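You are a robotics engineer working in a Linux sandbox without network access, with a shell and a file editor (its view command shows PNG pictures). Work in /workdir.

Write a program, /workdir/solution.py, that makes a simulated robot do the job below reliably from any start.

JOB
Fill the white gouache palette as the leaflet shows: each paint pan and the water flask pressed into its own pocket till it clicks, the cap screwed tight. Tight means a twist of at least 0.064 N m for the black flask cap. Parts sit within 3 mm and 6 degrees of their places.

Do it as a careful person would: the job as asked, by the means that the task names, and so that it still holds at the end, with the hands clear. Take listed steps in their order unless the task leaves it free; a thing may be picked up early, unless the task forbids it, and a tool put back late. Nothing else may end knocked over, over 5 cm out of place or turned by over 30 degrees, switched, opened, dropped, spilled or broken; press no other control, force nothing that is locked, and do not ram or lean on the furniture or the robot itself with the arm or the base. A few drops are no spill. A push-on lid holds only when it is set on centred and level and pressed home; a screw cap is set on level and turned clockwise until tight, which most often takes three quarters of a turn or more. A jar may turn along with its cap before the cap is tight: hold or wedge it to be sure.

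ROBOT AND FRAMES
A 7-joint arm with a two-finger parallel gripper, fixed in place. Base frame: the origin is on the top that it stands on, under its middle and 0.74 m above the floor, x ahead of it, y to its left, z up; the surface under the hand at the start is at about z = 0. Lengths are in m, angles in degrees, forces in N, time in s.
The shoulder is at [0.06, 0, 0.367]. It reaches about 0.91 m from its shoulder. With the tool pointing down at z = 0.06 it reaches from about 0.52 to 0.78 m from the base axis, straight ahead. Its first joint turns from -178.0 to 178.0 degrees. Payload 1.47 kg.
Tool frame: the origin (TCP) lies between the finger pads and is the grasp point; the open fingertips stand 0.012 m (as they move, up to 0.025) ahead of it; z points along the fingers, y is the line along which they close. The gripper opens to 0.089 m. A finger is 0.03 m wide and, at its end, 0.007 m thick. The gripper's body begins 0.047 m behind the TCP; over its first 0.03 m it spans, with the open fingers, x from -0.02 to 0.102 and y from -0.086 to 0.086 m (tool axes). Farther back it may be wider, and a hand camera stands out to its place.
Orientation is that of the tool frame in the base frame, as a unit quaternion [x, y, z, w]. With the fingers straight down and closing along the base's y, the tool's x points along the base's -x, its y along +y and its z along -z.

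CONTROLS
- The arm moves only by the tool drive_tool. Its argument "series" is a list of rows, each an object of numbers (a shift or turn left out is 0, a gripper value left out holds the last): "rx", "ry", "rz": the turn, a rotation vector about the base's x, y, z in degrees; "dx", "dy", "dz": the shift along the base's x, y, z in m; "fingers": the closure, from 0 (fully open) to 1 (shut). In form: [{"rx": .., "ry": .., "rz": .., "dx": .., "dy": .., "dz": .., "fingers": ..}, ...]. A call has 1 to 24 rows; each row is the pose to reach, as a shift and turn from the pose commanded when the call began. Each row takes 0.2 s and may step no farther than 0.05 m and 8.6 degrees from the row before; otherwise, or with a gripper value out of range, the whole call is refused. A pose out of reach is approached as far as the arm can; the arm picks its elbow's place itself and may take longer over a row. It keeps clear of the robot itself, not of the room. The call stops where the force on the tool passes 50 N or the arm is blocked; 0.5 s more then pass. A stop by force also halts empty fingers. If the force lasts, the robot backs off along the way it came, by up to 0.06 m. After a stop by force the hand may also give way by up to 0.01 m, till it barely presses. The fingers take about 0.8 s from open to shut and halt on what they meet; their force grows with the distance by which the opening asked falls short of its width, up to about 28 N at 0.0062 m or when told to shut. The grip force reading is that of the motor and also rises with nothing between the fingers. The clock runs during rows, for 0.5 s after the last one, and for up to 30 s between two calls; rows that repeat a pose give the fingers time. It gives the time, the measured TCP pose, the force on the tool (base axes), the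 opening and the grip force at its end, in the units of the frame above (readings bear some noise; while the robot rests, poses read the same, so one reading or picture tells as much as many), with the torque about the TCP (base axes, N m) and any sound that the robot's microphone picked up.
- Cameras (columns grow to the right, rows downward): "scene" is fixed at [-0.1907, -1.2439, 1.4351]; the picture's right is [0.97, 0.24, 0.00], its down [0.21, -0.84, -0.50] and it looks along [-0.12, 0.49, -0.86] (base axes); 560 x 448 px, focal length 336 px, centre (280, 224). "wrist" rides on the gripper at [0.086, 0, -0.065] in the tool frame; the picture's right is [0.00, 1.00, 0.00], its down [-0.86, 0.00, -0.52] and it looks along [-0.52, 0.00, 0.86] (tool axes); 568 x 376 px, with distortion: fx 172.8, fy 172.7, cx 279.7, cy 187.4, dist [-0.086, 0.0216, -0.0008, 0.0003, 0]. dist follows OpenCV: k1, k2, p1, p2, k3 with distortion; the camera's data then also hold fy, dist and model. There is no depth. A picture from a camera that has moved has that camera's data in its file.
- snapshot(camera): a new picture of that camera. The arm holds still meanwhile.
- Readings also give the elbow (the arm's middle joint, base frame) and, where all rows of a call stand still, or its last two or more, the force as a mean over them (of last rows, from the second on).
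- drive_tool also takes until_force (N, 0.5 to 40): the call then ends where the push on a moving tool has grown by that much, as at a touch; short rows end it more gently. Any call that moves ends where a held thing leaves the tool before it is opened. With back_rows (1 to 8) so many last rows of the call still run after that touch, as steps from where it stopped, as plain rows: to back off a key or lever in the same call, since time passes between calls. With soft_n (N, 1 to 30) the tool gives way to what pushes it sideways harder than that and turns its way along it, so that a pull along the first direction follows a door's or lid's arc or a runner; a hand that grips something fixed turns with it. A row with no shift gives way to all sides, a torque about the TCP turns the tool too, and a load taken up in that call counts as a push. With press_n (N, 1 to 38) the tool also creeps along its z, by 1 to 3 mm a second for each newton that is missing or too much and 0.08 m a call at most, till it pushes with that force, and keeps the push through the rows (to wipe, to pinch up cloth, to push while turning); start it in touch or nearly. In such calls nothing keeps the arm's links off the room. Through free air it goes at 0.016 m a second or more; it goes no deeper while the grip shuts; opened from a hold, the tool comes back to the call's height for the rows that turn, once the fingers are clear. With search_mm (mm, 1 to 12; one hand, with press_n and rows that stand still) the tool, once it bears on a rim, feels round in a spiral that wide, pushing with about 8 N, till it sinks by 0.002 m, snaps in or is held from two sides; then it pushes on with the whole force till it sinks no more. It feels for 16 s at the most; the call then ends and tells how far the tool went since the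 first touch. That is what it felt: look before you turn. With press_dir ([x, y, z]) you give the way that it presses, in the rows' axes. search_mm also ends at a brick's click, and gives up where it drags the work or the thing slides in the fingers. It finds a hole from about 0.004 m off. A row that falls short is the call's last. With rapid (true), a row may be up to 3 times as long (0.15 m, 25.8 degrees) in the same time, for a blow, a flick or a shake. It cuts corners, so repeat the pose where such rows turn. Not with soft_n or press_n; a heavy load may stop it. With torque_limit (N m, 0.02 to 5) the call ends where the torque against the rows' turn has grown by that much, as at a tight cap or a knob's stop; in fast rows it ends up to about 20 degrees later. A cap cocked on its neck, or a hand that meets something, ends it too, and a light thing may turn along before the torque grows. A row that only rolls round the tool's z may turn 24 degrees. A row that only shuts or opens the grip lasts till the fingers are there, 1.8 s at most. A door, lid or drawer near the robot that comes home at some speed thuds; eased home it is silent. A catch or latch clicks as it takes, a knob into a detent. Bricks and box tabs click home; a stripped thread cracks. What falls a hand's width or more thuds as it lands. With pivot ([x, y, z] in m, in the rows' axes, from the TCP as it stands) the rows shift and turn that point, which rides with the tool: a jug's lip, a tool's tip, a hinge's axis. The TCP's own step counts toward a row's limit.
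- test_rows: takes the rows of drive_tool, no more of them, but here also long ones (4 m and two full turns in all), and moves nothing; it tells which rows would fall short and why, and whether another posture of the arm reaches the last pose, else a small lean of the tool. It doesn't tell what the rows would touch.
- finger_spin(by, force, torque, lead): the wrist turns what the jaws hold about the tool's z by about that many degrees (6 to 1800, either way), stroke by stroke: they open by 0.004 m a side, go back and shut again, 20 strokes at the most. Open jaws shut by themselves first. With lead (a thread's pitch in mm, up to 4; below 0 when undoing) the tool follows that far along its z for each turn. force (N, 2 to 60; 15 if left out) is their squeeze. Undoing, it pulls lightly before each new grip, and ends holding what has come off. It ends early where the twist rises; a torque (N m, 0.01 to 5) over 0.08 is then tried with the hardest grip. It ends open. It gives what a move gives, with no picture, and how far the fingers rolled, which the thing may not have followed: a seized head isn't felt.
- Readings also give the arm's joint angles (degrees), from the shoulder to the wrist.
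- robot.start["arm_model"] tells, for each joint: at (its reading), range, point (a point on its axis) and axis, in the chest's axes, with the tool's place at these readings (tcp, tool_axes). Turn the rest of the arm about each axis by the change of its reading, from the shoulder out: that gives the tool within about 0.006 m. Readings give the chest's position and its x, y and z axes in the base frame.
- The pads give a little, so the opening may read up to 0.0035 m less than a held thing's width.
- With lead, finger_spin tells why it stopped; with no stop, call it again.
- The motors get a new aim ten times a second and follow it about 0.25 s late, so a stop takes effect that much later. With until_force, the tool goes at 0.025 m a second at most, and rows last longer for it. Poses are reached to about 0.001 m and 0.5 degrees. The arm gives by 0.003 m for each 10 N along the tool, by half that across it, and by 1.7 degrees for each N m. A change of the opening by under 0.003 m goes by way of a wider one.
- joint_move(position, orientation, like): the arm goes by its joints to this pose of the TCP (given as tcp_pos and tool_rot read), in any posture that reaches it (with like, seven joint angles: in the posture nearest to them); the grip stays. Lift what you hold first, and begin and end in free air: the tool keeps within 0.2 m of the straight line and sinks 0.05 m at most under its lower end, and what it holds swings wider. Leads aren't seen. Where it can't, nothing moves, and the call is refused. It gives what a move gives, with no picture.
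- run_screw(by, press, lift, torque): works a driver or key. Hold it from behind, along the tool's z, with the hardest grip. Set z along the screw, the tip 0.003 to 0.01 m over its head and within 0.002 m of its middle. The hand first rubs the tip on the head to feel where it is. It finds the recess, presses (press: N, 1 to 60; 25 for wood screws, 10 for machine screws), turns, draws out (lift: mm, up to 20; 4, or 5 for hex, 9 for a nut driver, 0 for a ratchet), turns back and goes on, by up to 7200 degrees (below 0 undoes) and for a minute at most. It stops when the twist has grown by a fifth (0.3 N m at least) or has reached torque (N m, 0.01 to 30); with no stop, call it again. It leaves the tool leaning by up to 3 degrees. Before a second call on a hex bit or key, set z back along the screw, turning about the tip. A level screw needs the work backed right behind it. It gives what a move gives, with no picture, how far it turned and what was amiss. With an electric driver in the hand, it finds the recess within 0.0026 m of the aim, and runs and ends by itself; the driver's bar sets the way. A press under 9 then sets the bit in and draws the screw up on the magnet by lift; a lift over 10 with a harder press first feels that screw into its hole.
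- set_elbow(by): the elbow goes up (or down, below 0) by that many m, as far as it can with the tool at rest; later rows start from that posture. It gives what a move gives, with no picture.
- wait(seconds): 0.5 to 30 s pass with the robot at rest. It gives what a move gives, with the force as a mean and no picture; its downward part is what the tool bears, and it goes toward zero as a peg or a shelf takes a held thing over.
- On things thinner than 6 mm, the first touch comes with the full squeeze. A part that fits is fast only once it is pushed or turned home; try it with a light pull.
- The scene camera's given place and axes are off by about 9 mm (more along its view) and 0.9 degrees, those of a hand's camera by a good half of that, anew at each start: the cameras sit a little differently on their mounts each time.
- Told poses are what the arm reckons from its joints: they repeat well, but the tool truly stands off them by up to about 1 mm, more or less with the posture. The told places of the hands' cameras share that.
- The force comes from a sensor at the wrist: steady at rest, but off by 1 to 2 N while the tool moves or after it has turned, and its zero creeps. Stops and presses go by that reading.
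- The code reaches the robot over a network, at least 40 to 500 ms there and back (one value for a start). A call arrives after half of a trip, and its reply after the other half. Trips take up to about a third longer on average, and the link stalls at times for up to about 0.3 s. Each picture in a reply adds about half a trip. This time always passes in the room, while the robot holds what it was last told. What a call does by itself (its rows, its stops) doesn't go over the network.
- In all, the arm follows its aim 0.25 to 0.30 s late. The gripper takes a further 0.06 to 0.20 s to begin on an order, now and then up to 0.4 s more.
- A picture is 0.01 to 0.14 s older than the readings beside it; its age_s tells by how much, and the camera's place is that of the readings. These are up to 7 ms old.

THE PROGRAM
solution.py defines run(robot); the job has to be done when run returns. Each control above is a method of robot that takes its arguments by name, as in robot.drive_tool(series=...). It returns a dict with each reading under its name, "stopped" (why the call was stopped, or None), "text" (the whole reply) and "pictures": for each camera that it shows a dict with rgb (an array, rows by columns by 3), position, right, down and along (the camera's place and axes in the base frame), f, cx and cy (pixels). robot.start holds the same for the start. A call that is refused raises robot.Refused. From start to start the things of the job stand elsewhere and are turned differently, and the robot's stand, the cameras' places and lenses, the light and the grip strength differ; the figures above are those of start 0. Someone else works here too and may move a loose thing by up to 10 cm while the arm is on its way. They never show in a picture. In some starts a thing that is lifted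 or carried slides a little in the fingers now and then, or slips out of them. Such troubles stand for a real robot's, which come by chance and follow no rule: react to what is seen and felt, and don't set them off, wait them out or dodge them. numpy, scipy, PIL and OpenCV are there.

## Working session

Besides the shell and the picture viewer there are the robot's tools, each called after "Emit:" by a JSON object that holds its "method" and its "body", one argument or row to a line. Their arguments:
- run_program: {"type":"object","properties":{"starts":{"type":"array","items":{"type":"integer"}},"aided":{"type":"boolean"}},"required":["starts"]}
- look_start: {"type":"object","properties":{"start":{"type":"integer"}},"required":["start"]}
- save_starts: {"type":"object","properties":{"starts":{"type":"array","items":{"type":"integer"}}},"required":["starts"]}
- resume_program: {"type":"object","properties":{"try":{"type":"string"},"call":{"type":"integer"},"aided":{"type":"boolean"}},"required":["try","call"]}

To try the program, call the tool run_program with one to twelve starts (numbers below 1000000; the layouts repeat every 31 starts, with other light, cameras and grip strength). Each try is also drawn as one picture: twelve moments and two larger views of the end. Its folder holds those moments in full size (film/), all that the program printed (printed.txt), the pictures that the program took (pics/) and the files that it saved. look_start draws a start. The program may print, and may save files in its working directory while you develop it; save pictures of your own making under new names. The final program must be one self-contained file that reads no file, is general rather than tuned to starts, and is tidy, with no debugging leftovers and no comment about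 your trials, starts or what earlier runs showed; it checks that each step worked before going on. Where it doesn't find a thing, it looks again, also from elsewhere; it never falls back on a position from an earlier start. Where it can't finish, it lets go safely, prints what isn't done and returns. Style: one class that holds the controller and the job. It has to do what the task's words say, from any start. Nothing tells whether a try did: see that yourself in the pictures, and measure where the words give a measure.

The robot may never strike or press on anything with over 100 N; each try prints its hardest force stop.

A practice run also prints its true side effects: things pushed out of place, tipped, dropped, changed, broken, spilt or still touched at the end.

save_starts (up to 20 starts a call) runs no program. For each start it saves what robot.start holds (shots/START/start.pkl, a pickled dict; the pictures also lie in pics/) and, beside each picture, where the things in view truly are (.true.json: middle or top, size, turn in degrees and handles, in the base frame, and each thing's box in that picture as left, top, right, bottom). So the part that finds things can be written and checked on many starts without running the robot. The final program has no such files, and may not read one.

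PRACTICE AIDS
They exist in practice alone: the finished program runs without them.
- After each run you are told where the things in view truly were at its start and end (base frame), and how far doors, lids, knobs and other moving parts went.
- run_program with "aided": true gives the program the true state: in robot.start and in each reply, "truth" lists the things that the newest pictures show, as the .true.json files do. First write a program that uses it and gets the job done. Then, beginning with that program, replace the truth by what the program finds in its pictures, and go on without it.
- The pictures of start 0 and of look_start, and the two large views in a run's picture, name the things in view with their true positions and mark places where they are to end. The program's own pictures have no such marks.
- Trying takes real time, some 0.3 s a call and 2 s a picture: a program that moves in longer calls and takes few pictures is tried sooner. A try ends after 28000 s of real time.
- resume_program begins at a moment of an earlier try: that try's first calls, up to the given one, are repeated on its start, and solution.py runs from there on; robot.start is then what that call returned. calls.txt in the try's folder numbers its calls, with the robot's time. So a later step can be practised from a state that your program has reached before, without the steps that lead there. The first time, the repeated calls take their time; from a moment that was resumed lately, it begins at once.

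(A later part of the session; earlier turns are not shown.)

View /workdir/m_wrist0.png

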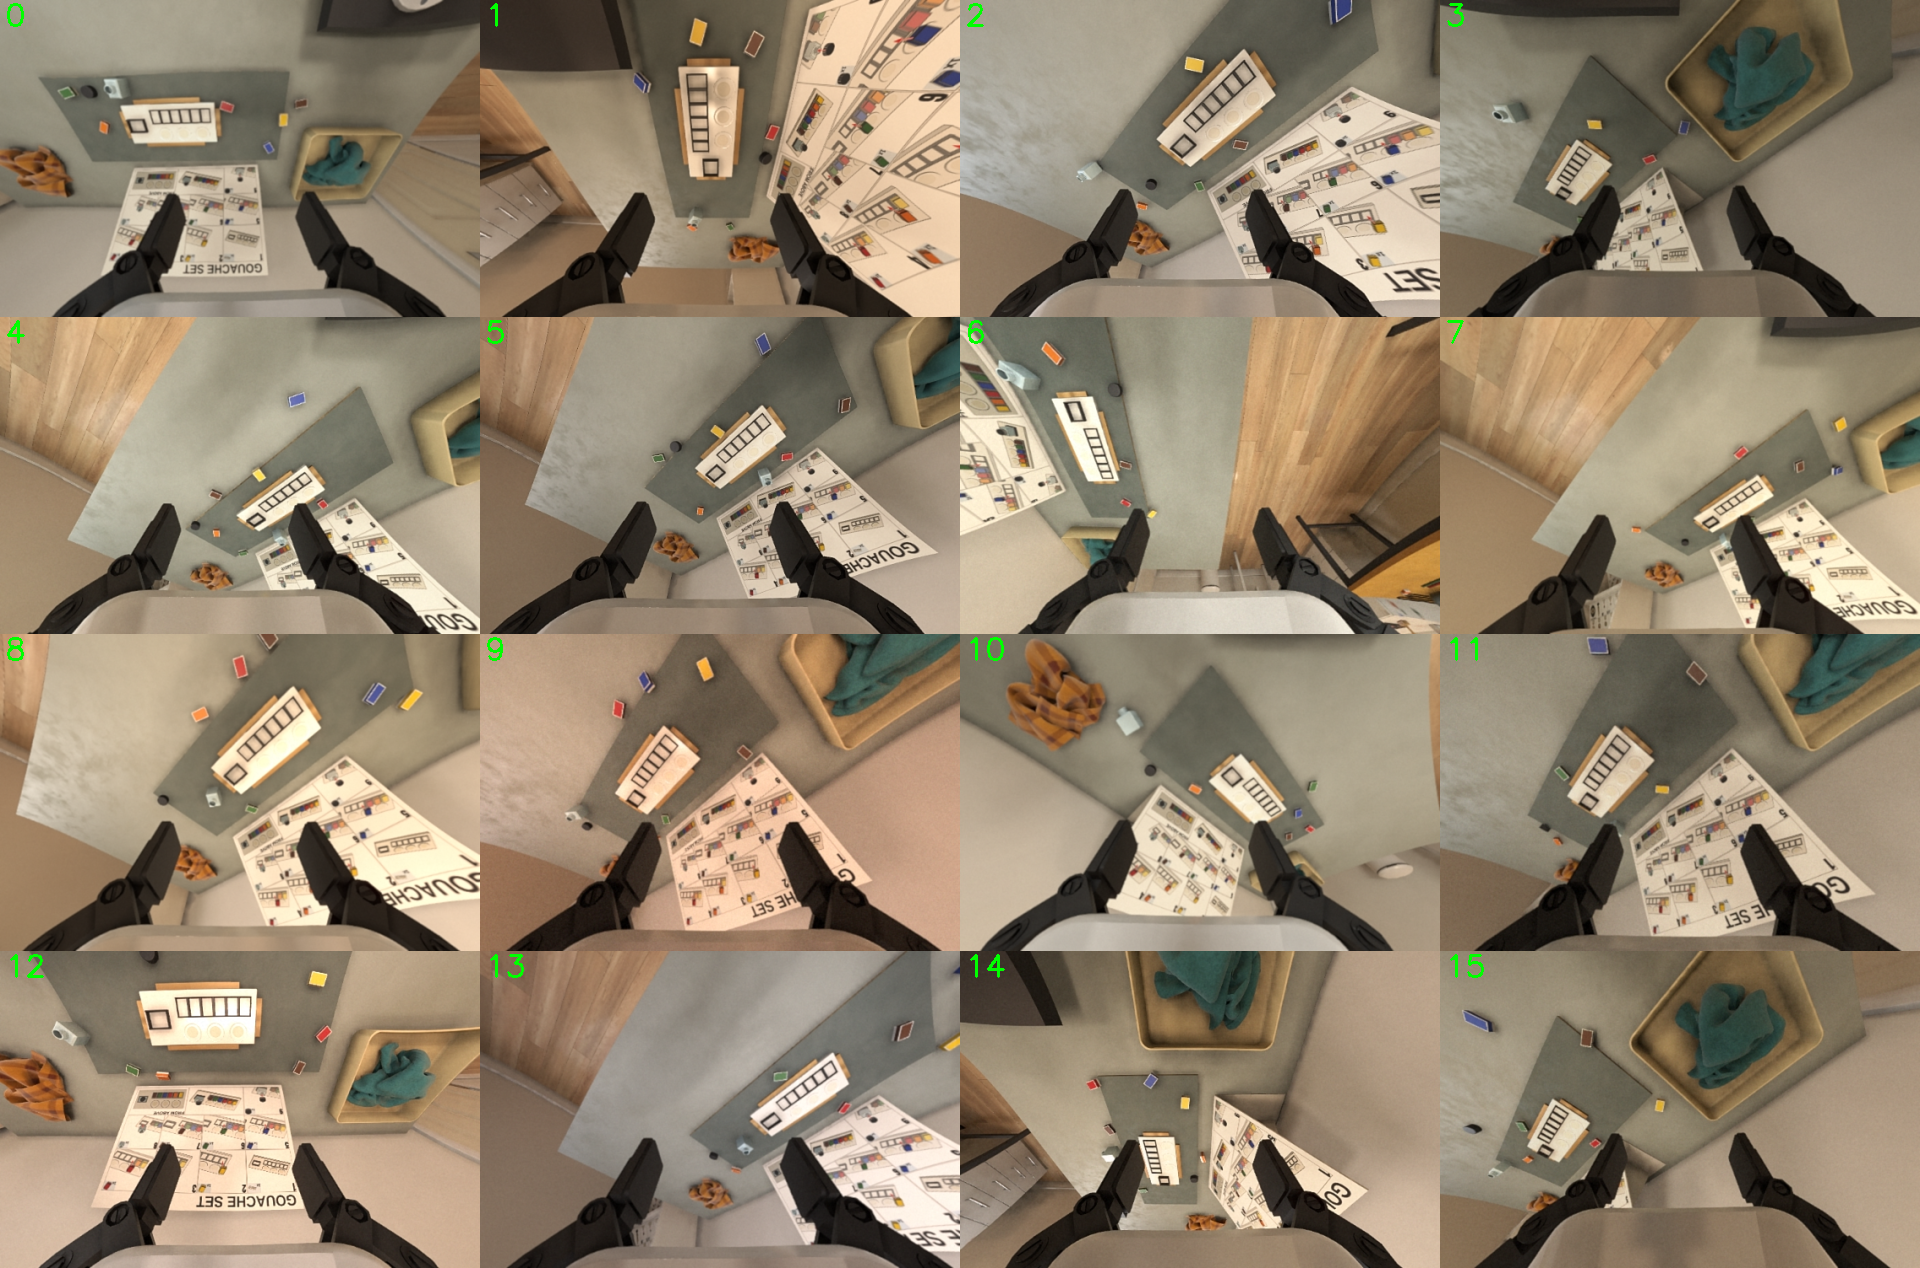

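View /workdir/m_wrist1.png

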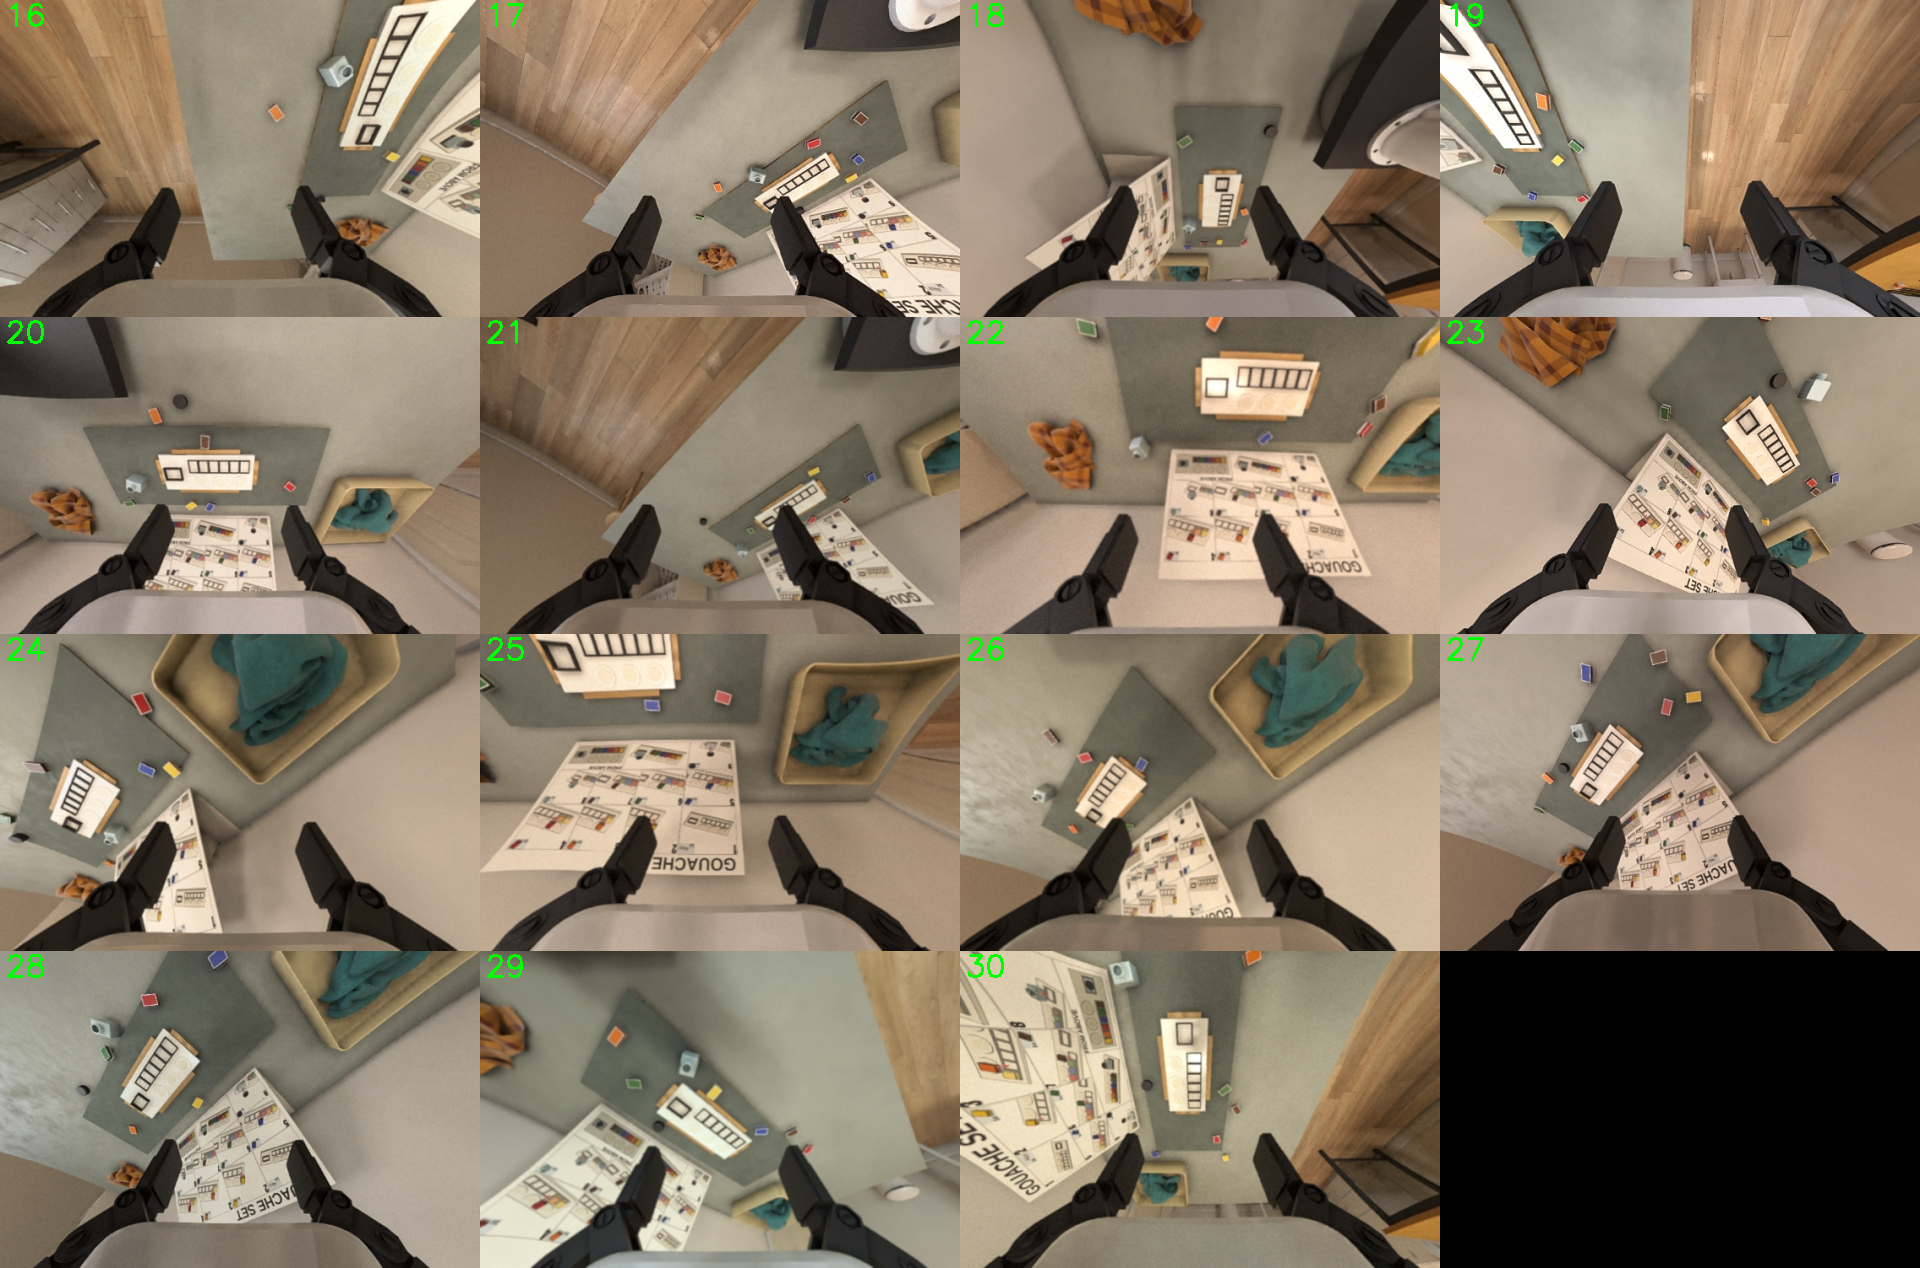

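View /workdir/m_scene0.png

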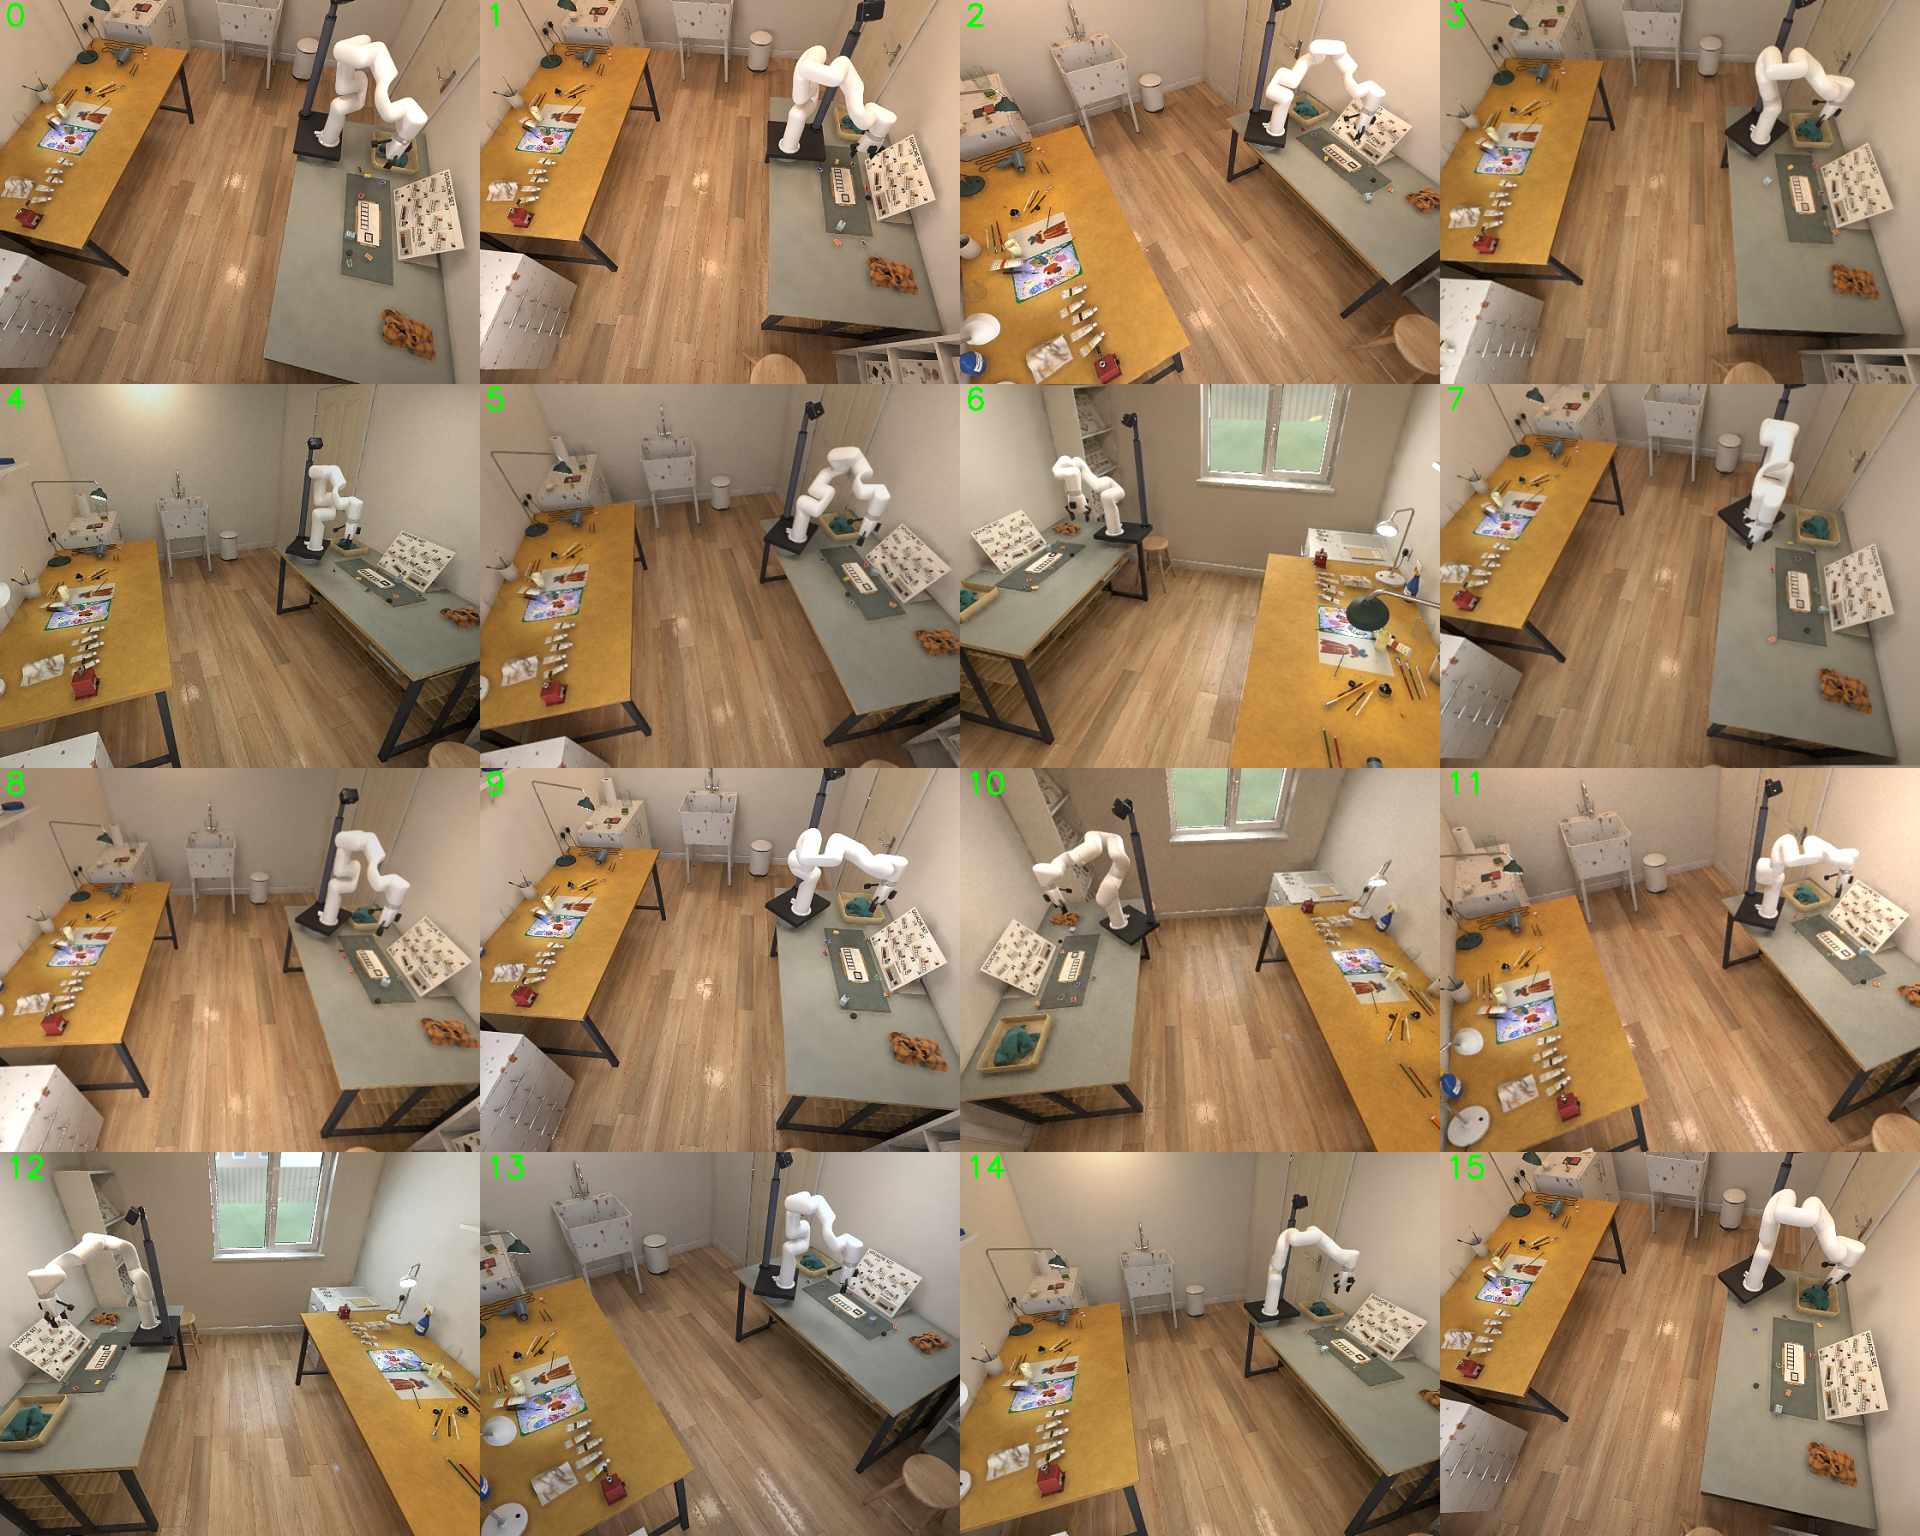

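```bash
mkdir -p /workdir/dev; cd /workdir; cat > dev/base.py <<'E'
import numpy as np, cv2, pickle
from scipy.spatial.transform import Rotation as Rot
def rz(d): return Rot.from_euler('z',d,degrees=True).as_matrix()
def rx(d): return Rot.from_euler('x',d,degrees=True).as_matrix()
def ry(d): return Rot.from_euler('y',d,degrees=True).as_matrix()
DOWN=np.diag([-1.,1.,-1.])
class B:
    def __init__(s,robot):
        s.r=robot; s.last=robot.start; s.sync(); s.n=0; s.fing=0.; s.truth={}; s.note(robot.start); s.shots=[]
    def note(s,r):
        for t in (r.get('truth') or []):
            if isinstance(t,dict): s.truth[t['name']]=t
    def sync(s):
        s.p=np.array(s.last['tcp_pos'],float); s.R=Rot.from_quat(s.last['tool_rot']).as_matrix()
    def go(s,p=None,R=None,f=None,step=0.045,hold=0,verbose=False,**kw):
        p=s.p if p is None else np.array(p,float); R=s.R if R is None else R
        d=p-s.p; rv=Rot.from_matrix(R@s.R.T).as_rotvec(degrees=True)
        n=max(1,int(np.ceil(max(np.linalg.norm(d)/step,np.linalg.norm(rv)/8))))
        if f is not None: s.fing=f
        done=0; p0=s.p.copy(); R0=s.R.copy()
        while done<n:
            m=min(24-hold,n-done)
            rows=[dict(zip(('dx','dy','dz','rx','ry','rz'),map(float,np.r_[d,rv]*(min(i+1,m))/n)),fingers=float(s.fing)) for i in range(m+hold)]
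            s.last=s.r.drive_tool(series=rows,**kw); s.note(s.last); done+=m
            s.p=p0+d*done/n; s.R=Rot.from_rotvec(rv*done/n,degrees=True).as_matrix()@R0
            if verbose: print(s.last['text'])
            if s.last['stopped']:
                print('STOP',s.last['stopped']); s.sync(); break
        return s.last
    def snap(s,tag=''):
        r=s.r.snapshot(camera='wrist'); s.note(r)
        s.shots.append(dict(tag=tag,pic=r['pictures']['wrist'],tcp=s.last['tcp_pos'],rot=s.last['tool_rot'],truth=r.get('truth'),w=s.last['gripper_width'],j=s.last.get('joint angles')))
        return r
    def save(s): pickle.dump(s.shots,open('shots.pkl','wb'))
E
cat > dev/e1.py <<'E'
def run(robot):
    b=B(robot)
    print(robot.start.keys()); print(type(robot.start['truth']))
    T=b.truth; pal=T['white gouache palette']; P=rz(pal['yaw']); c=np.array(pal['centre'])*[1,1,0]
    W=lambda u,v,z: c+P@np.array([u,v,z])
    lu=(P.T@(np.array(T['gouache set leaflet']['centre'])-c))[0]
    R0=P@rz(90)@DOWN
    b.go([b.p[0],b.p[1],0.33])
    r=b.go(W(0,0,0.30),R0,verbose=True); print(r.keys(), r['pictures'].keys())
    r=b.snap('over'); print(r.keys()); print(r['text'])
    Rt=P@rx(35)@rz(90)@DOWN
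    for du in (-0.11,0,0.11):
        for v,z in ((0.19,0.24),(0.15,0.17)):
            b.go(W(lu+du,v,z),Rt); b.snap('leaf')
    b.go(W(0,0.05,0.2),R0)
    for u in (-0.06,0.0,0.09):
        b.go(W(u,0.04,0.075),R0); b.snap('pal')
    b.go(W(0.03,-0.02,0.06),R0); b.snap('pal')
    b.go(W(0,0,0.2))
    b.save()
E
cat dev/base.py dev/e1.py > solution.py
```

```text
(no output)
```

Emit:
{"method": "run_program", "body": {
  "starts": [0],
  "aided": true
}}

```text
start 0: the program ran to its end; ended at 21 s after 25 calls; force stops 0; side effects: none; picture: runs/004_start0/film.png
truly, at the start (base frame, m): yellow paint pan middle [0.321, -0.153, 0.016], turned 95.0 degrees; orange paint pan middle [0.332, -0.656, 0.016], turned 58.0 degrees; red paint pan middle [0.286, -0.303, 0.016], turned -20.0 degrees; blue paint pan middle [0.405, -0.184, 0.016], turned 121.0 degrees; green paint pan middle [0.239, -0.71, 0.016], turned 14.0 degrees; brown paint pan middle [0.279, -0.109, 0.007], turned 11.0 degrees; water flask middle [0.232, -0.565, 0.035], turned -4.0 degrees; black flask cap middle [0.238, -0.655, 0.017], turned 166.0 degrees; white gouache palette middle [0.33, -0.46, 0.02], turned -90.0 degrees; gouache work board middle [0.33, -0.46, 0.008], turned -90.0 degrees; gouache set leaflet middle [0.576, -0.419, 0.133], turned -89.0 degrees
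truly, at the end (base frame, m): yellow paint pan middle [0.321, -0.153, 0.016], turned 95.0 degrees; orange paint pan middle [0.332, -0.656, 0.016], turned 58.0 degrees; red paint pan middle [0.286, -0.303, 0.016], turned -20.0 degrees; blue paint pan middle [0.405, -0.184, 0.016], turned 121.0 degrees; green paint pan middle [0.239, -0.71, 0.016], turned 14.0 degrees; brown paint pan middle [0.279, -0.109, 0.007], turned 11.0 degrees; water flask middle [0.232, -0.565, 0.035], turned -4.0 degrees; black flask cap middle [0.238, -0.655, 0.017], turned 166.0 degrees; white gouache palette middle [0.33, -0.46, 0.02], turned -90.0 degrees; gouache work board middle [0.33, -0.46, 0.008], turned -90.0 degrees; gouache set leaflet middle [0.576, -0.419, 0.133], turned -89.0 degrees
dict_keys(['stopped', 'text', 't', 'tcp_pos', 'tool_rot', 'force', 'wrist_torque', 'gripper_width', 'grip_force', 'joint angles', 'elbow', 'chest position', 'chest axes', 'truth', 'pictures', 'arm_model'])
<class 'list'>
t: 2.6
tcp_pos: [0.3298, -0.4609, 0.2998]
tool_rot: [0.0, 1.0, 0.001, -0.001]
force: [0.0, 0.0, -0.1]
wrist_torque: [0.0, 0.0, -0.01]
gripper_width: 0.0889
grip_force: 0.0
joint angles: [-58.5, 13.6, -1.3, 104.5, 0.3, 62.0, 120.1]
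elbow: [0.122, -0.103, 0.64]
joints allow a turn about the tool's z of: [60.0, -300.0]
chest position: [-0.0, -0.0, 0.3668]
chest axes: [[1.0, 0.0, 0.0], [0.0, 1.0, 0.0], [0.0, 0.0, 1.0]]
dict_keys(['stopped', 'text', 't', 'tcp_pos', 'tool_rot', 'force', 'wrist_torque', 'gripper_width', 'grip_force', 'joint angles', 'elbow', "joints allow a turn about the tool's z of", 'chest position', 'chest axes', 'truth', 'pictures']) dict_keys([])
dict_keys(['stopped', 'text', 'taken', 'truth', 'pictures'])
taken
```

```bash
cd /workdir; ls runs/004_start0 runs/004_start0/pics; cat runs/004_start0/calls.txt | head -30; cat > dev/mont.py <<'E'
import sys,pickle,numpy as np,cv2
def mont(ims,cols,scale=1,out='v.png'):
    ims=[cv2.resize(i,None,fx=scale,fy=scale,interpolation=cv2.INTER_CUBIC) for i in ims]
    while len(ims)%cols: ims.append(ims[0]*0)
    cv2.imwrite(out,np.vstack([np.hstack(ims[i:i+cols]) for i in range(0,len(ims),cols)])[:,:,::-1])
E
python3 - <<'E'
import sys; sys.path.insert(0,'dev')
from mont import *
import glob
S=pickle.load(open(glob.glob('runs/004_start0/**/shots.pkl',recursive=True)[0],'rb'))
mont([s['pic']['rgb'][::-1,::-1] for s in S if s['tag']=='leaf'],2,1.6,'v.png')
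mont([s['pic']['rgb'] for s in S if s['tag']=='pal'],2,1.6,'v2.png')
E
```

```text
runs/004_start0:
calls.txt
film
film.png
pics
printed.txt
shots.pkl
solution.py

runs/004_start0/pics:
000_scene.json
000_scene.png
000_wrist.json
000_wrist.png
003_wrist.json
003_wrist.png
005_wrist.json
005_wrist.png
008_wrist.json
008_wrist.png
010_wrist.json
010_wrist.png
012_wrist.json
012_wrist.png
014_wrist.json
014_wrist.png
017_wrist.json
017_wrist.png
020_wrist.json
020_wrist.png
022_wrist.json
022_wrist.png
025_wrist.json
025_wrist.png
027_wrist.json
027_wrist.png
1 0.8 s drive_tool
2 2.6 s drive_tool
3 2.7 s snapshot
4 4.6 s drive_tool
5 4.7 s snapshot
6 5.8 s drive_tool
7 5.9 s snapshot
8 7.5 s drive_tool
9 7.6 s snapshot
10 8.8 s drive_tool
11 8.9 s snapshot
12 10.6 s drive_tool
13 10.7 s snapshot
14 11.9 s drive_tool
15 12.0 s snapshot
16 13.9 s drive_tool
17 15.4 s drive_tool
18 15.5 s snapshot
19 16.6 s drive_tool
20 16.7 s snapshot
21 18.0 s drive_tool
22 18.1 s snapshot
23 19.2 s drive_tool
24 19.3 s snapshot
25 21.0 s drive_tool
```

View /workdir/v.png

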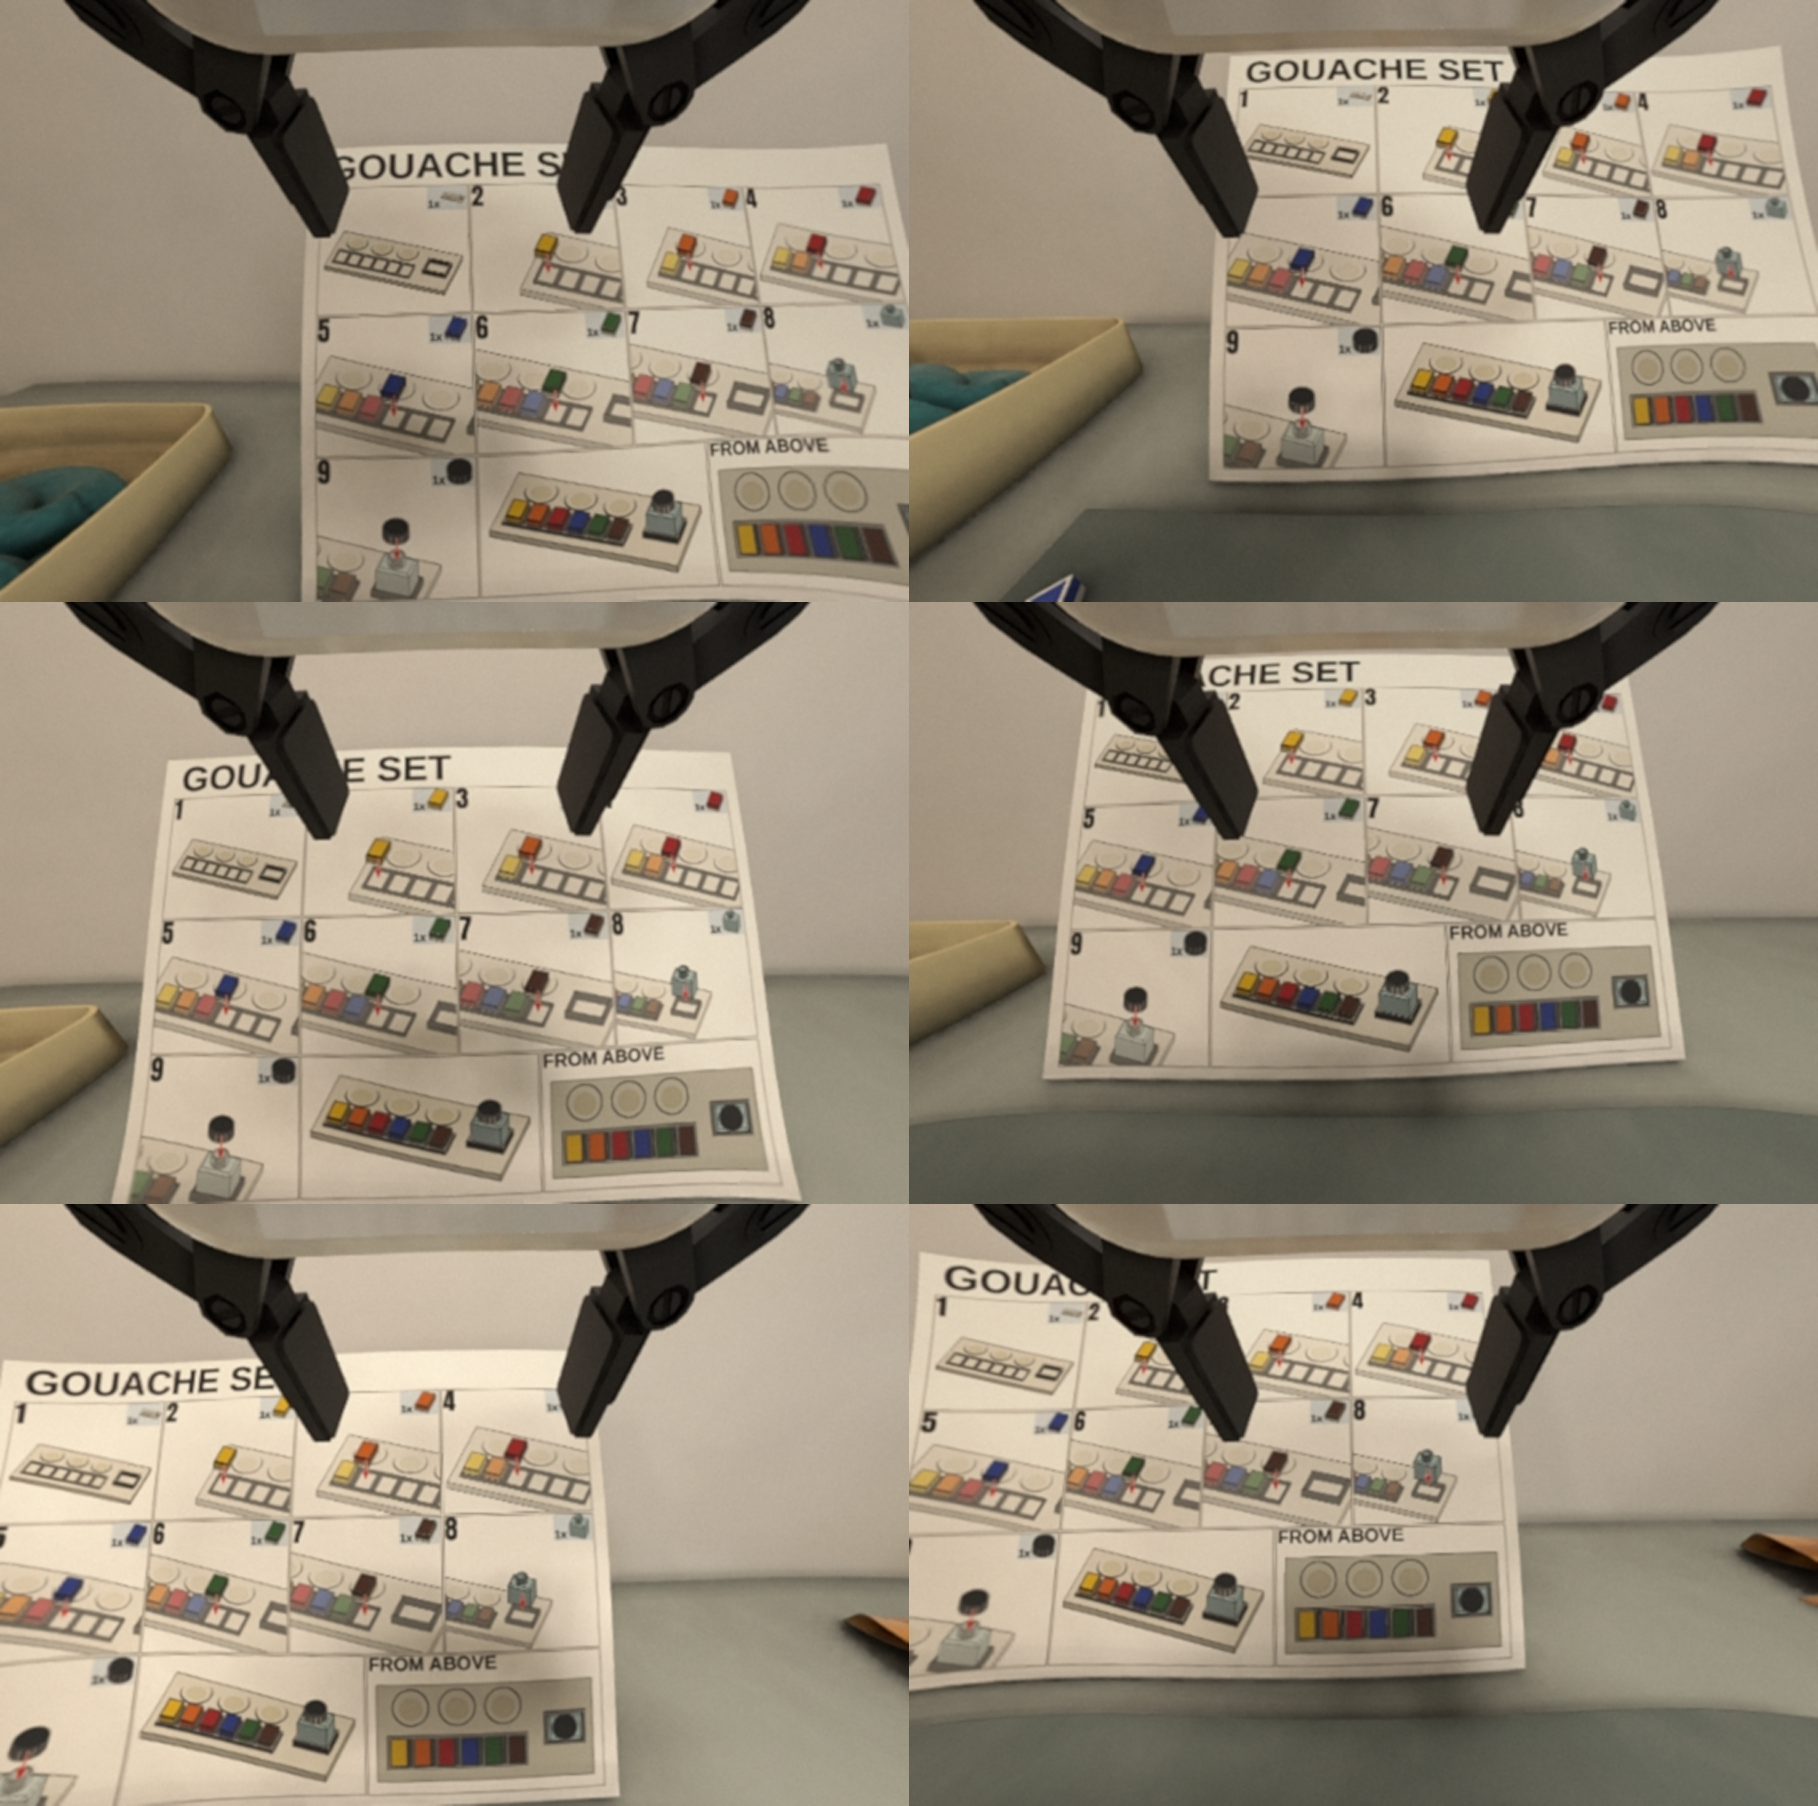

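View /workdir/v2.png

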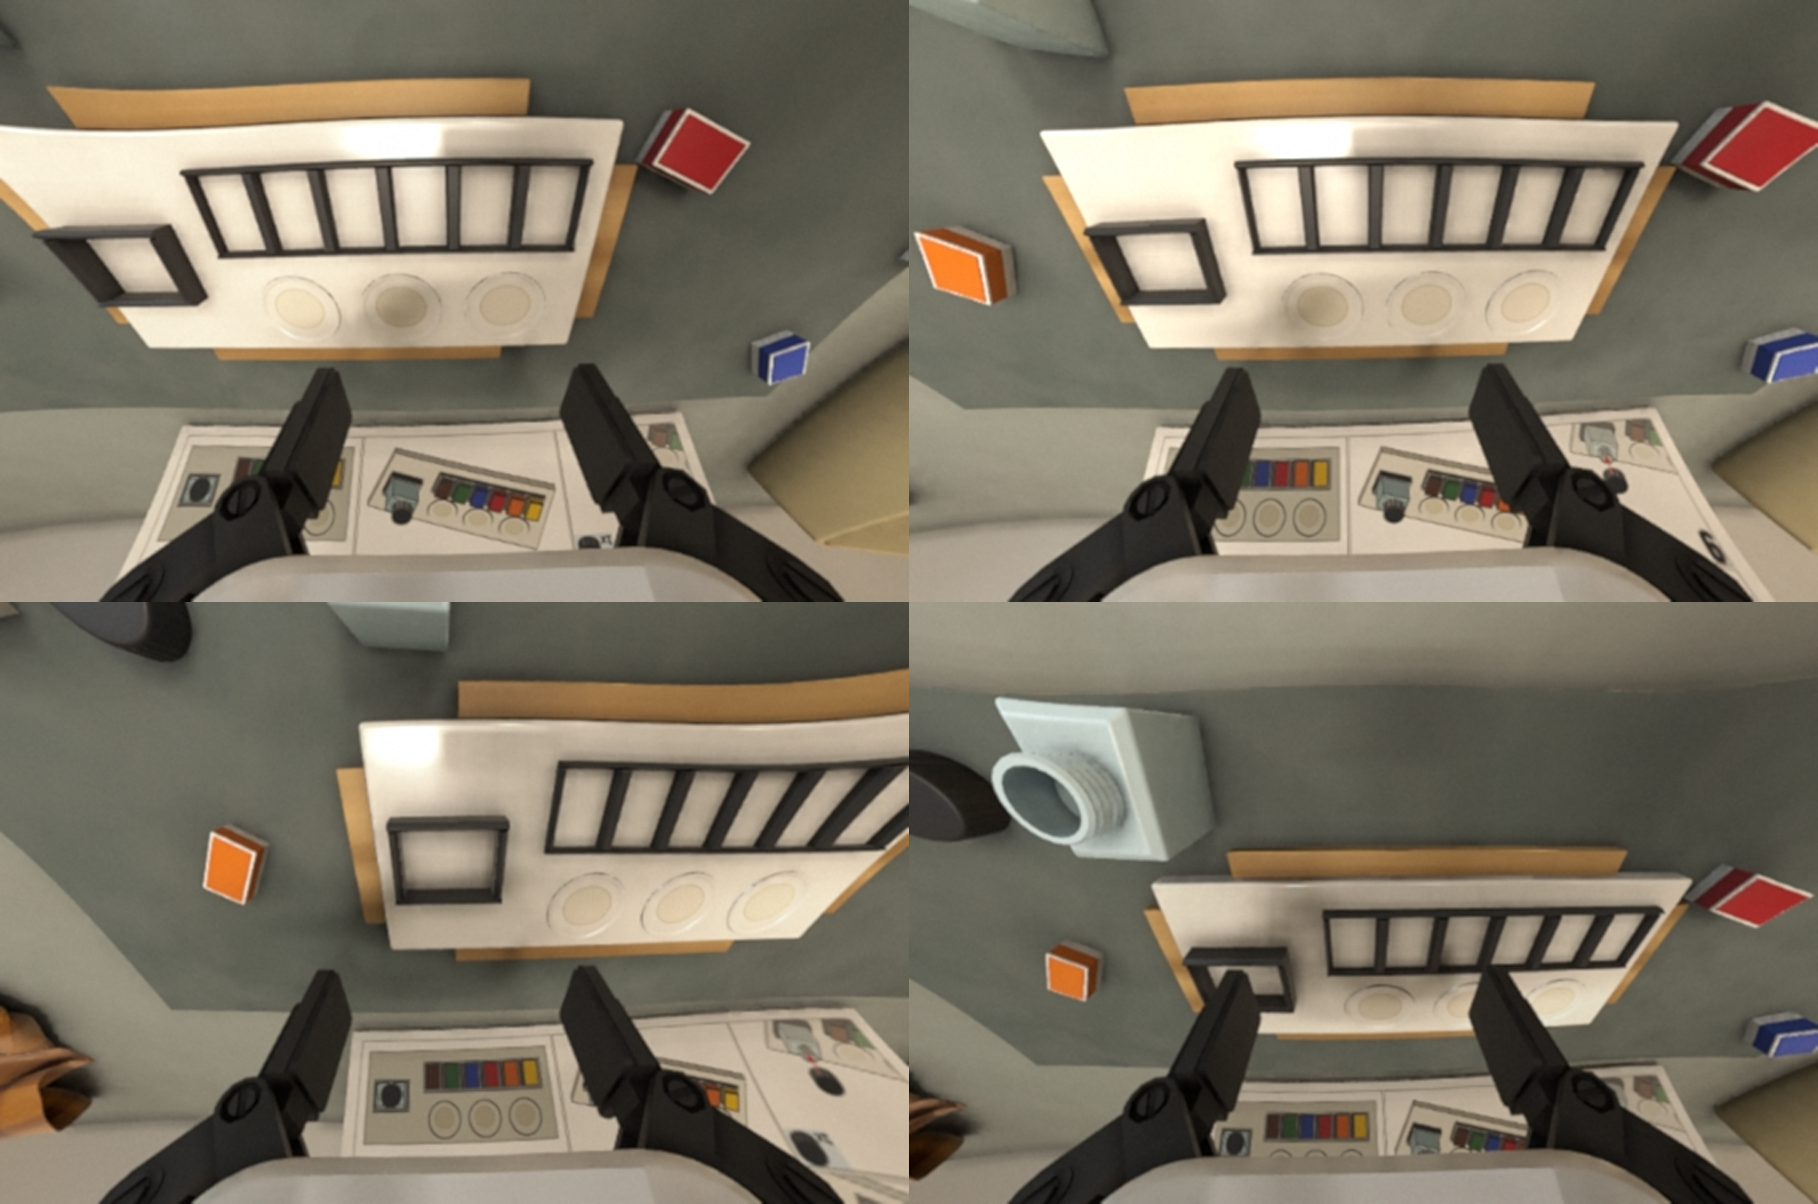

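```bash
cd /workdir; cat > dev/cam.py <<'E'
import numpy as np, cv2
from scipy.spatial.transform import Rotation as Rot
def camRp(pic):
    R=np.array([pic['right'],pic['down'],pic['along']],float).T
    u,_,vt=np.linalg.svd(R); return u@vt,np.array(pic['position'],float)
def proj(pic,X,corr=None):
    R,p=camRp(pic)
    if corr is not None:
        p=p+R@corr[:3]; R=R@Rot.from_rotvec(corr[3:6]).as_matrix()
    q=(np.asarray(X,float)-p)@R
    x=q[...,0]/q[...,2]; y=q[...,1]/q[...,2]
    k1,k2,p1,p2,k3=pic.get('dist',np.zeros(5)); r2=x*x+y*y; g=1+r2*(k1+r2*(k2+r2*k3))
    xd=x*g+2*p1*x*y+p2*(r2+2*x*x); yd=y*g+p1*(r2+2*y*y)+2*p2*x*y
    return np.stack([pic['f']*xd+pic['cx'],pic.get('fy',pic['f'])*yd+pic['cy']],-1)
def ortho(pic,c,P,ur,vr,z,res,corr=None):
    u=np.arange(ur[0],ur[1],res); v=np.arange(vr[1],vr[0],-res)
    U,V=np.meshgrid(u,v); X=np.stack([U,V,U*0+z],-1)@P.T+c
    m=proj(pic,X,corr).astype(np.float32)
    return cv2.remap(pic['rgb'],m[...,0],m[...,1],cv2.INTER_CUBIC)
E
python3 - <<'E'
import sys; sys.path.insert(0,'dev')
from mont import *; from cam import *; from base import rz
S=pickle.load(open('runs/004_start0/shots.pkl','rb'))
for s in S: print(s['tag'],s['tcp'],s['pic']['position'],s['pic']['right'],s['pic']['age_s'])
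ims=[]
for s in S:
    if s['tag']=='pal':
        o=ortho(s['pic'],np.array([.33,-.46,0]),rz(-90),(-.14,.14),(-.07,.07),0.018,0.0003).copy()
        for u in np.arange(-.12,.13,.02): x=int((u+.14)/.0003); cv2.line(o,(x,0),(x,12),(0,255,0)); cv2.putText(o,'%d'%round(u*1e3),(x-10,25),0,.4,(0,255,0))
        for v in np.arange(-.06,.07,.02): y=int((.07-v)/.0003); cv2.line(o,(0,y),(12,y),(0,255,0)); cv2.putText(o,'%d'%round(v*1e3),(14,y),0,.4,(0,255,0))
        ims.append(o)
mont(ims,2)
E
```

```text
over [0.3298, -0.4609, 0.2998] [ 0.2443 -0.4606  0.3651] [ 6.0e-04  1.0e+00 -1.3e-03] 0.034
leaf [0.5199, -0.3092, 0.2402] [ 0.4129 -0.3081  0.244 ] [3.1e-03 1.0e+00 4.0e-04] 0.035
leaf [0.4799, -0.3092, 0.1703] [ 0.3722 -0.3088  0.1735] [ 0.0017  1.     -0.0032] 0.045
leaf [0.5199, -0.4192, 0.2396] [ 0.4125 -0.4193  0.244 ] [ 0.0021  1.     -0.0024] 0.032
leaf [0.4801, -0.419, 0.1696] [ 0.3728 -0.4186  0.1733] [ 0.0025  1.     -0.0031] 0.026
leaf [0.5199, -0.5296, 0.2403] [ 0.4123 -0.529   0.2439] [ 0.0029  1.     -0.0026] 0.021
leaf [0.4801, -0.5291, 0.1698] [ 0.3726 -0.5288  0.1734] [ 0.0027  1.     -0.0036] 0.048
pal [0.3698, -0.4007, 0.0748] [ 0.2833 -0.3998  0.1386] [ 0.0043  1.     -0.0018] 0.046
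pal [0.3701, -0.4597, 0.0743] [ 0.2838 -0.4593  0.1387] [ 4.6e-03  1.0e+00 -4.0e-04] 0.023
pal [0.3699, -0.55, 0.0748] [ 0.2834 -0.5493  0.1389] [ 4.7e-03  1.0e+00 -6.0e-04] 0.034
pal [0.3099, -0.4902, 0.0604] [ 0.2237 -0.4898  0.1248] [-0.0015  1.     -0.004 ] 0.034
```

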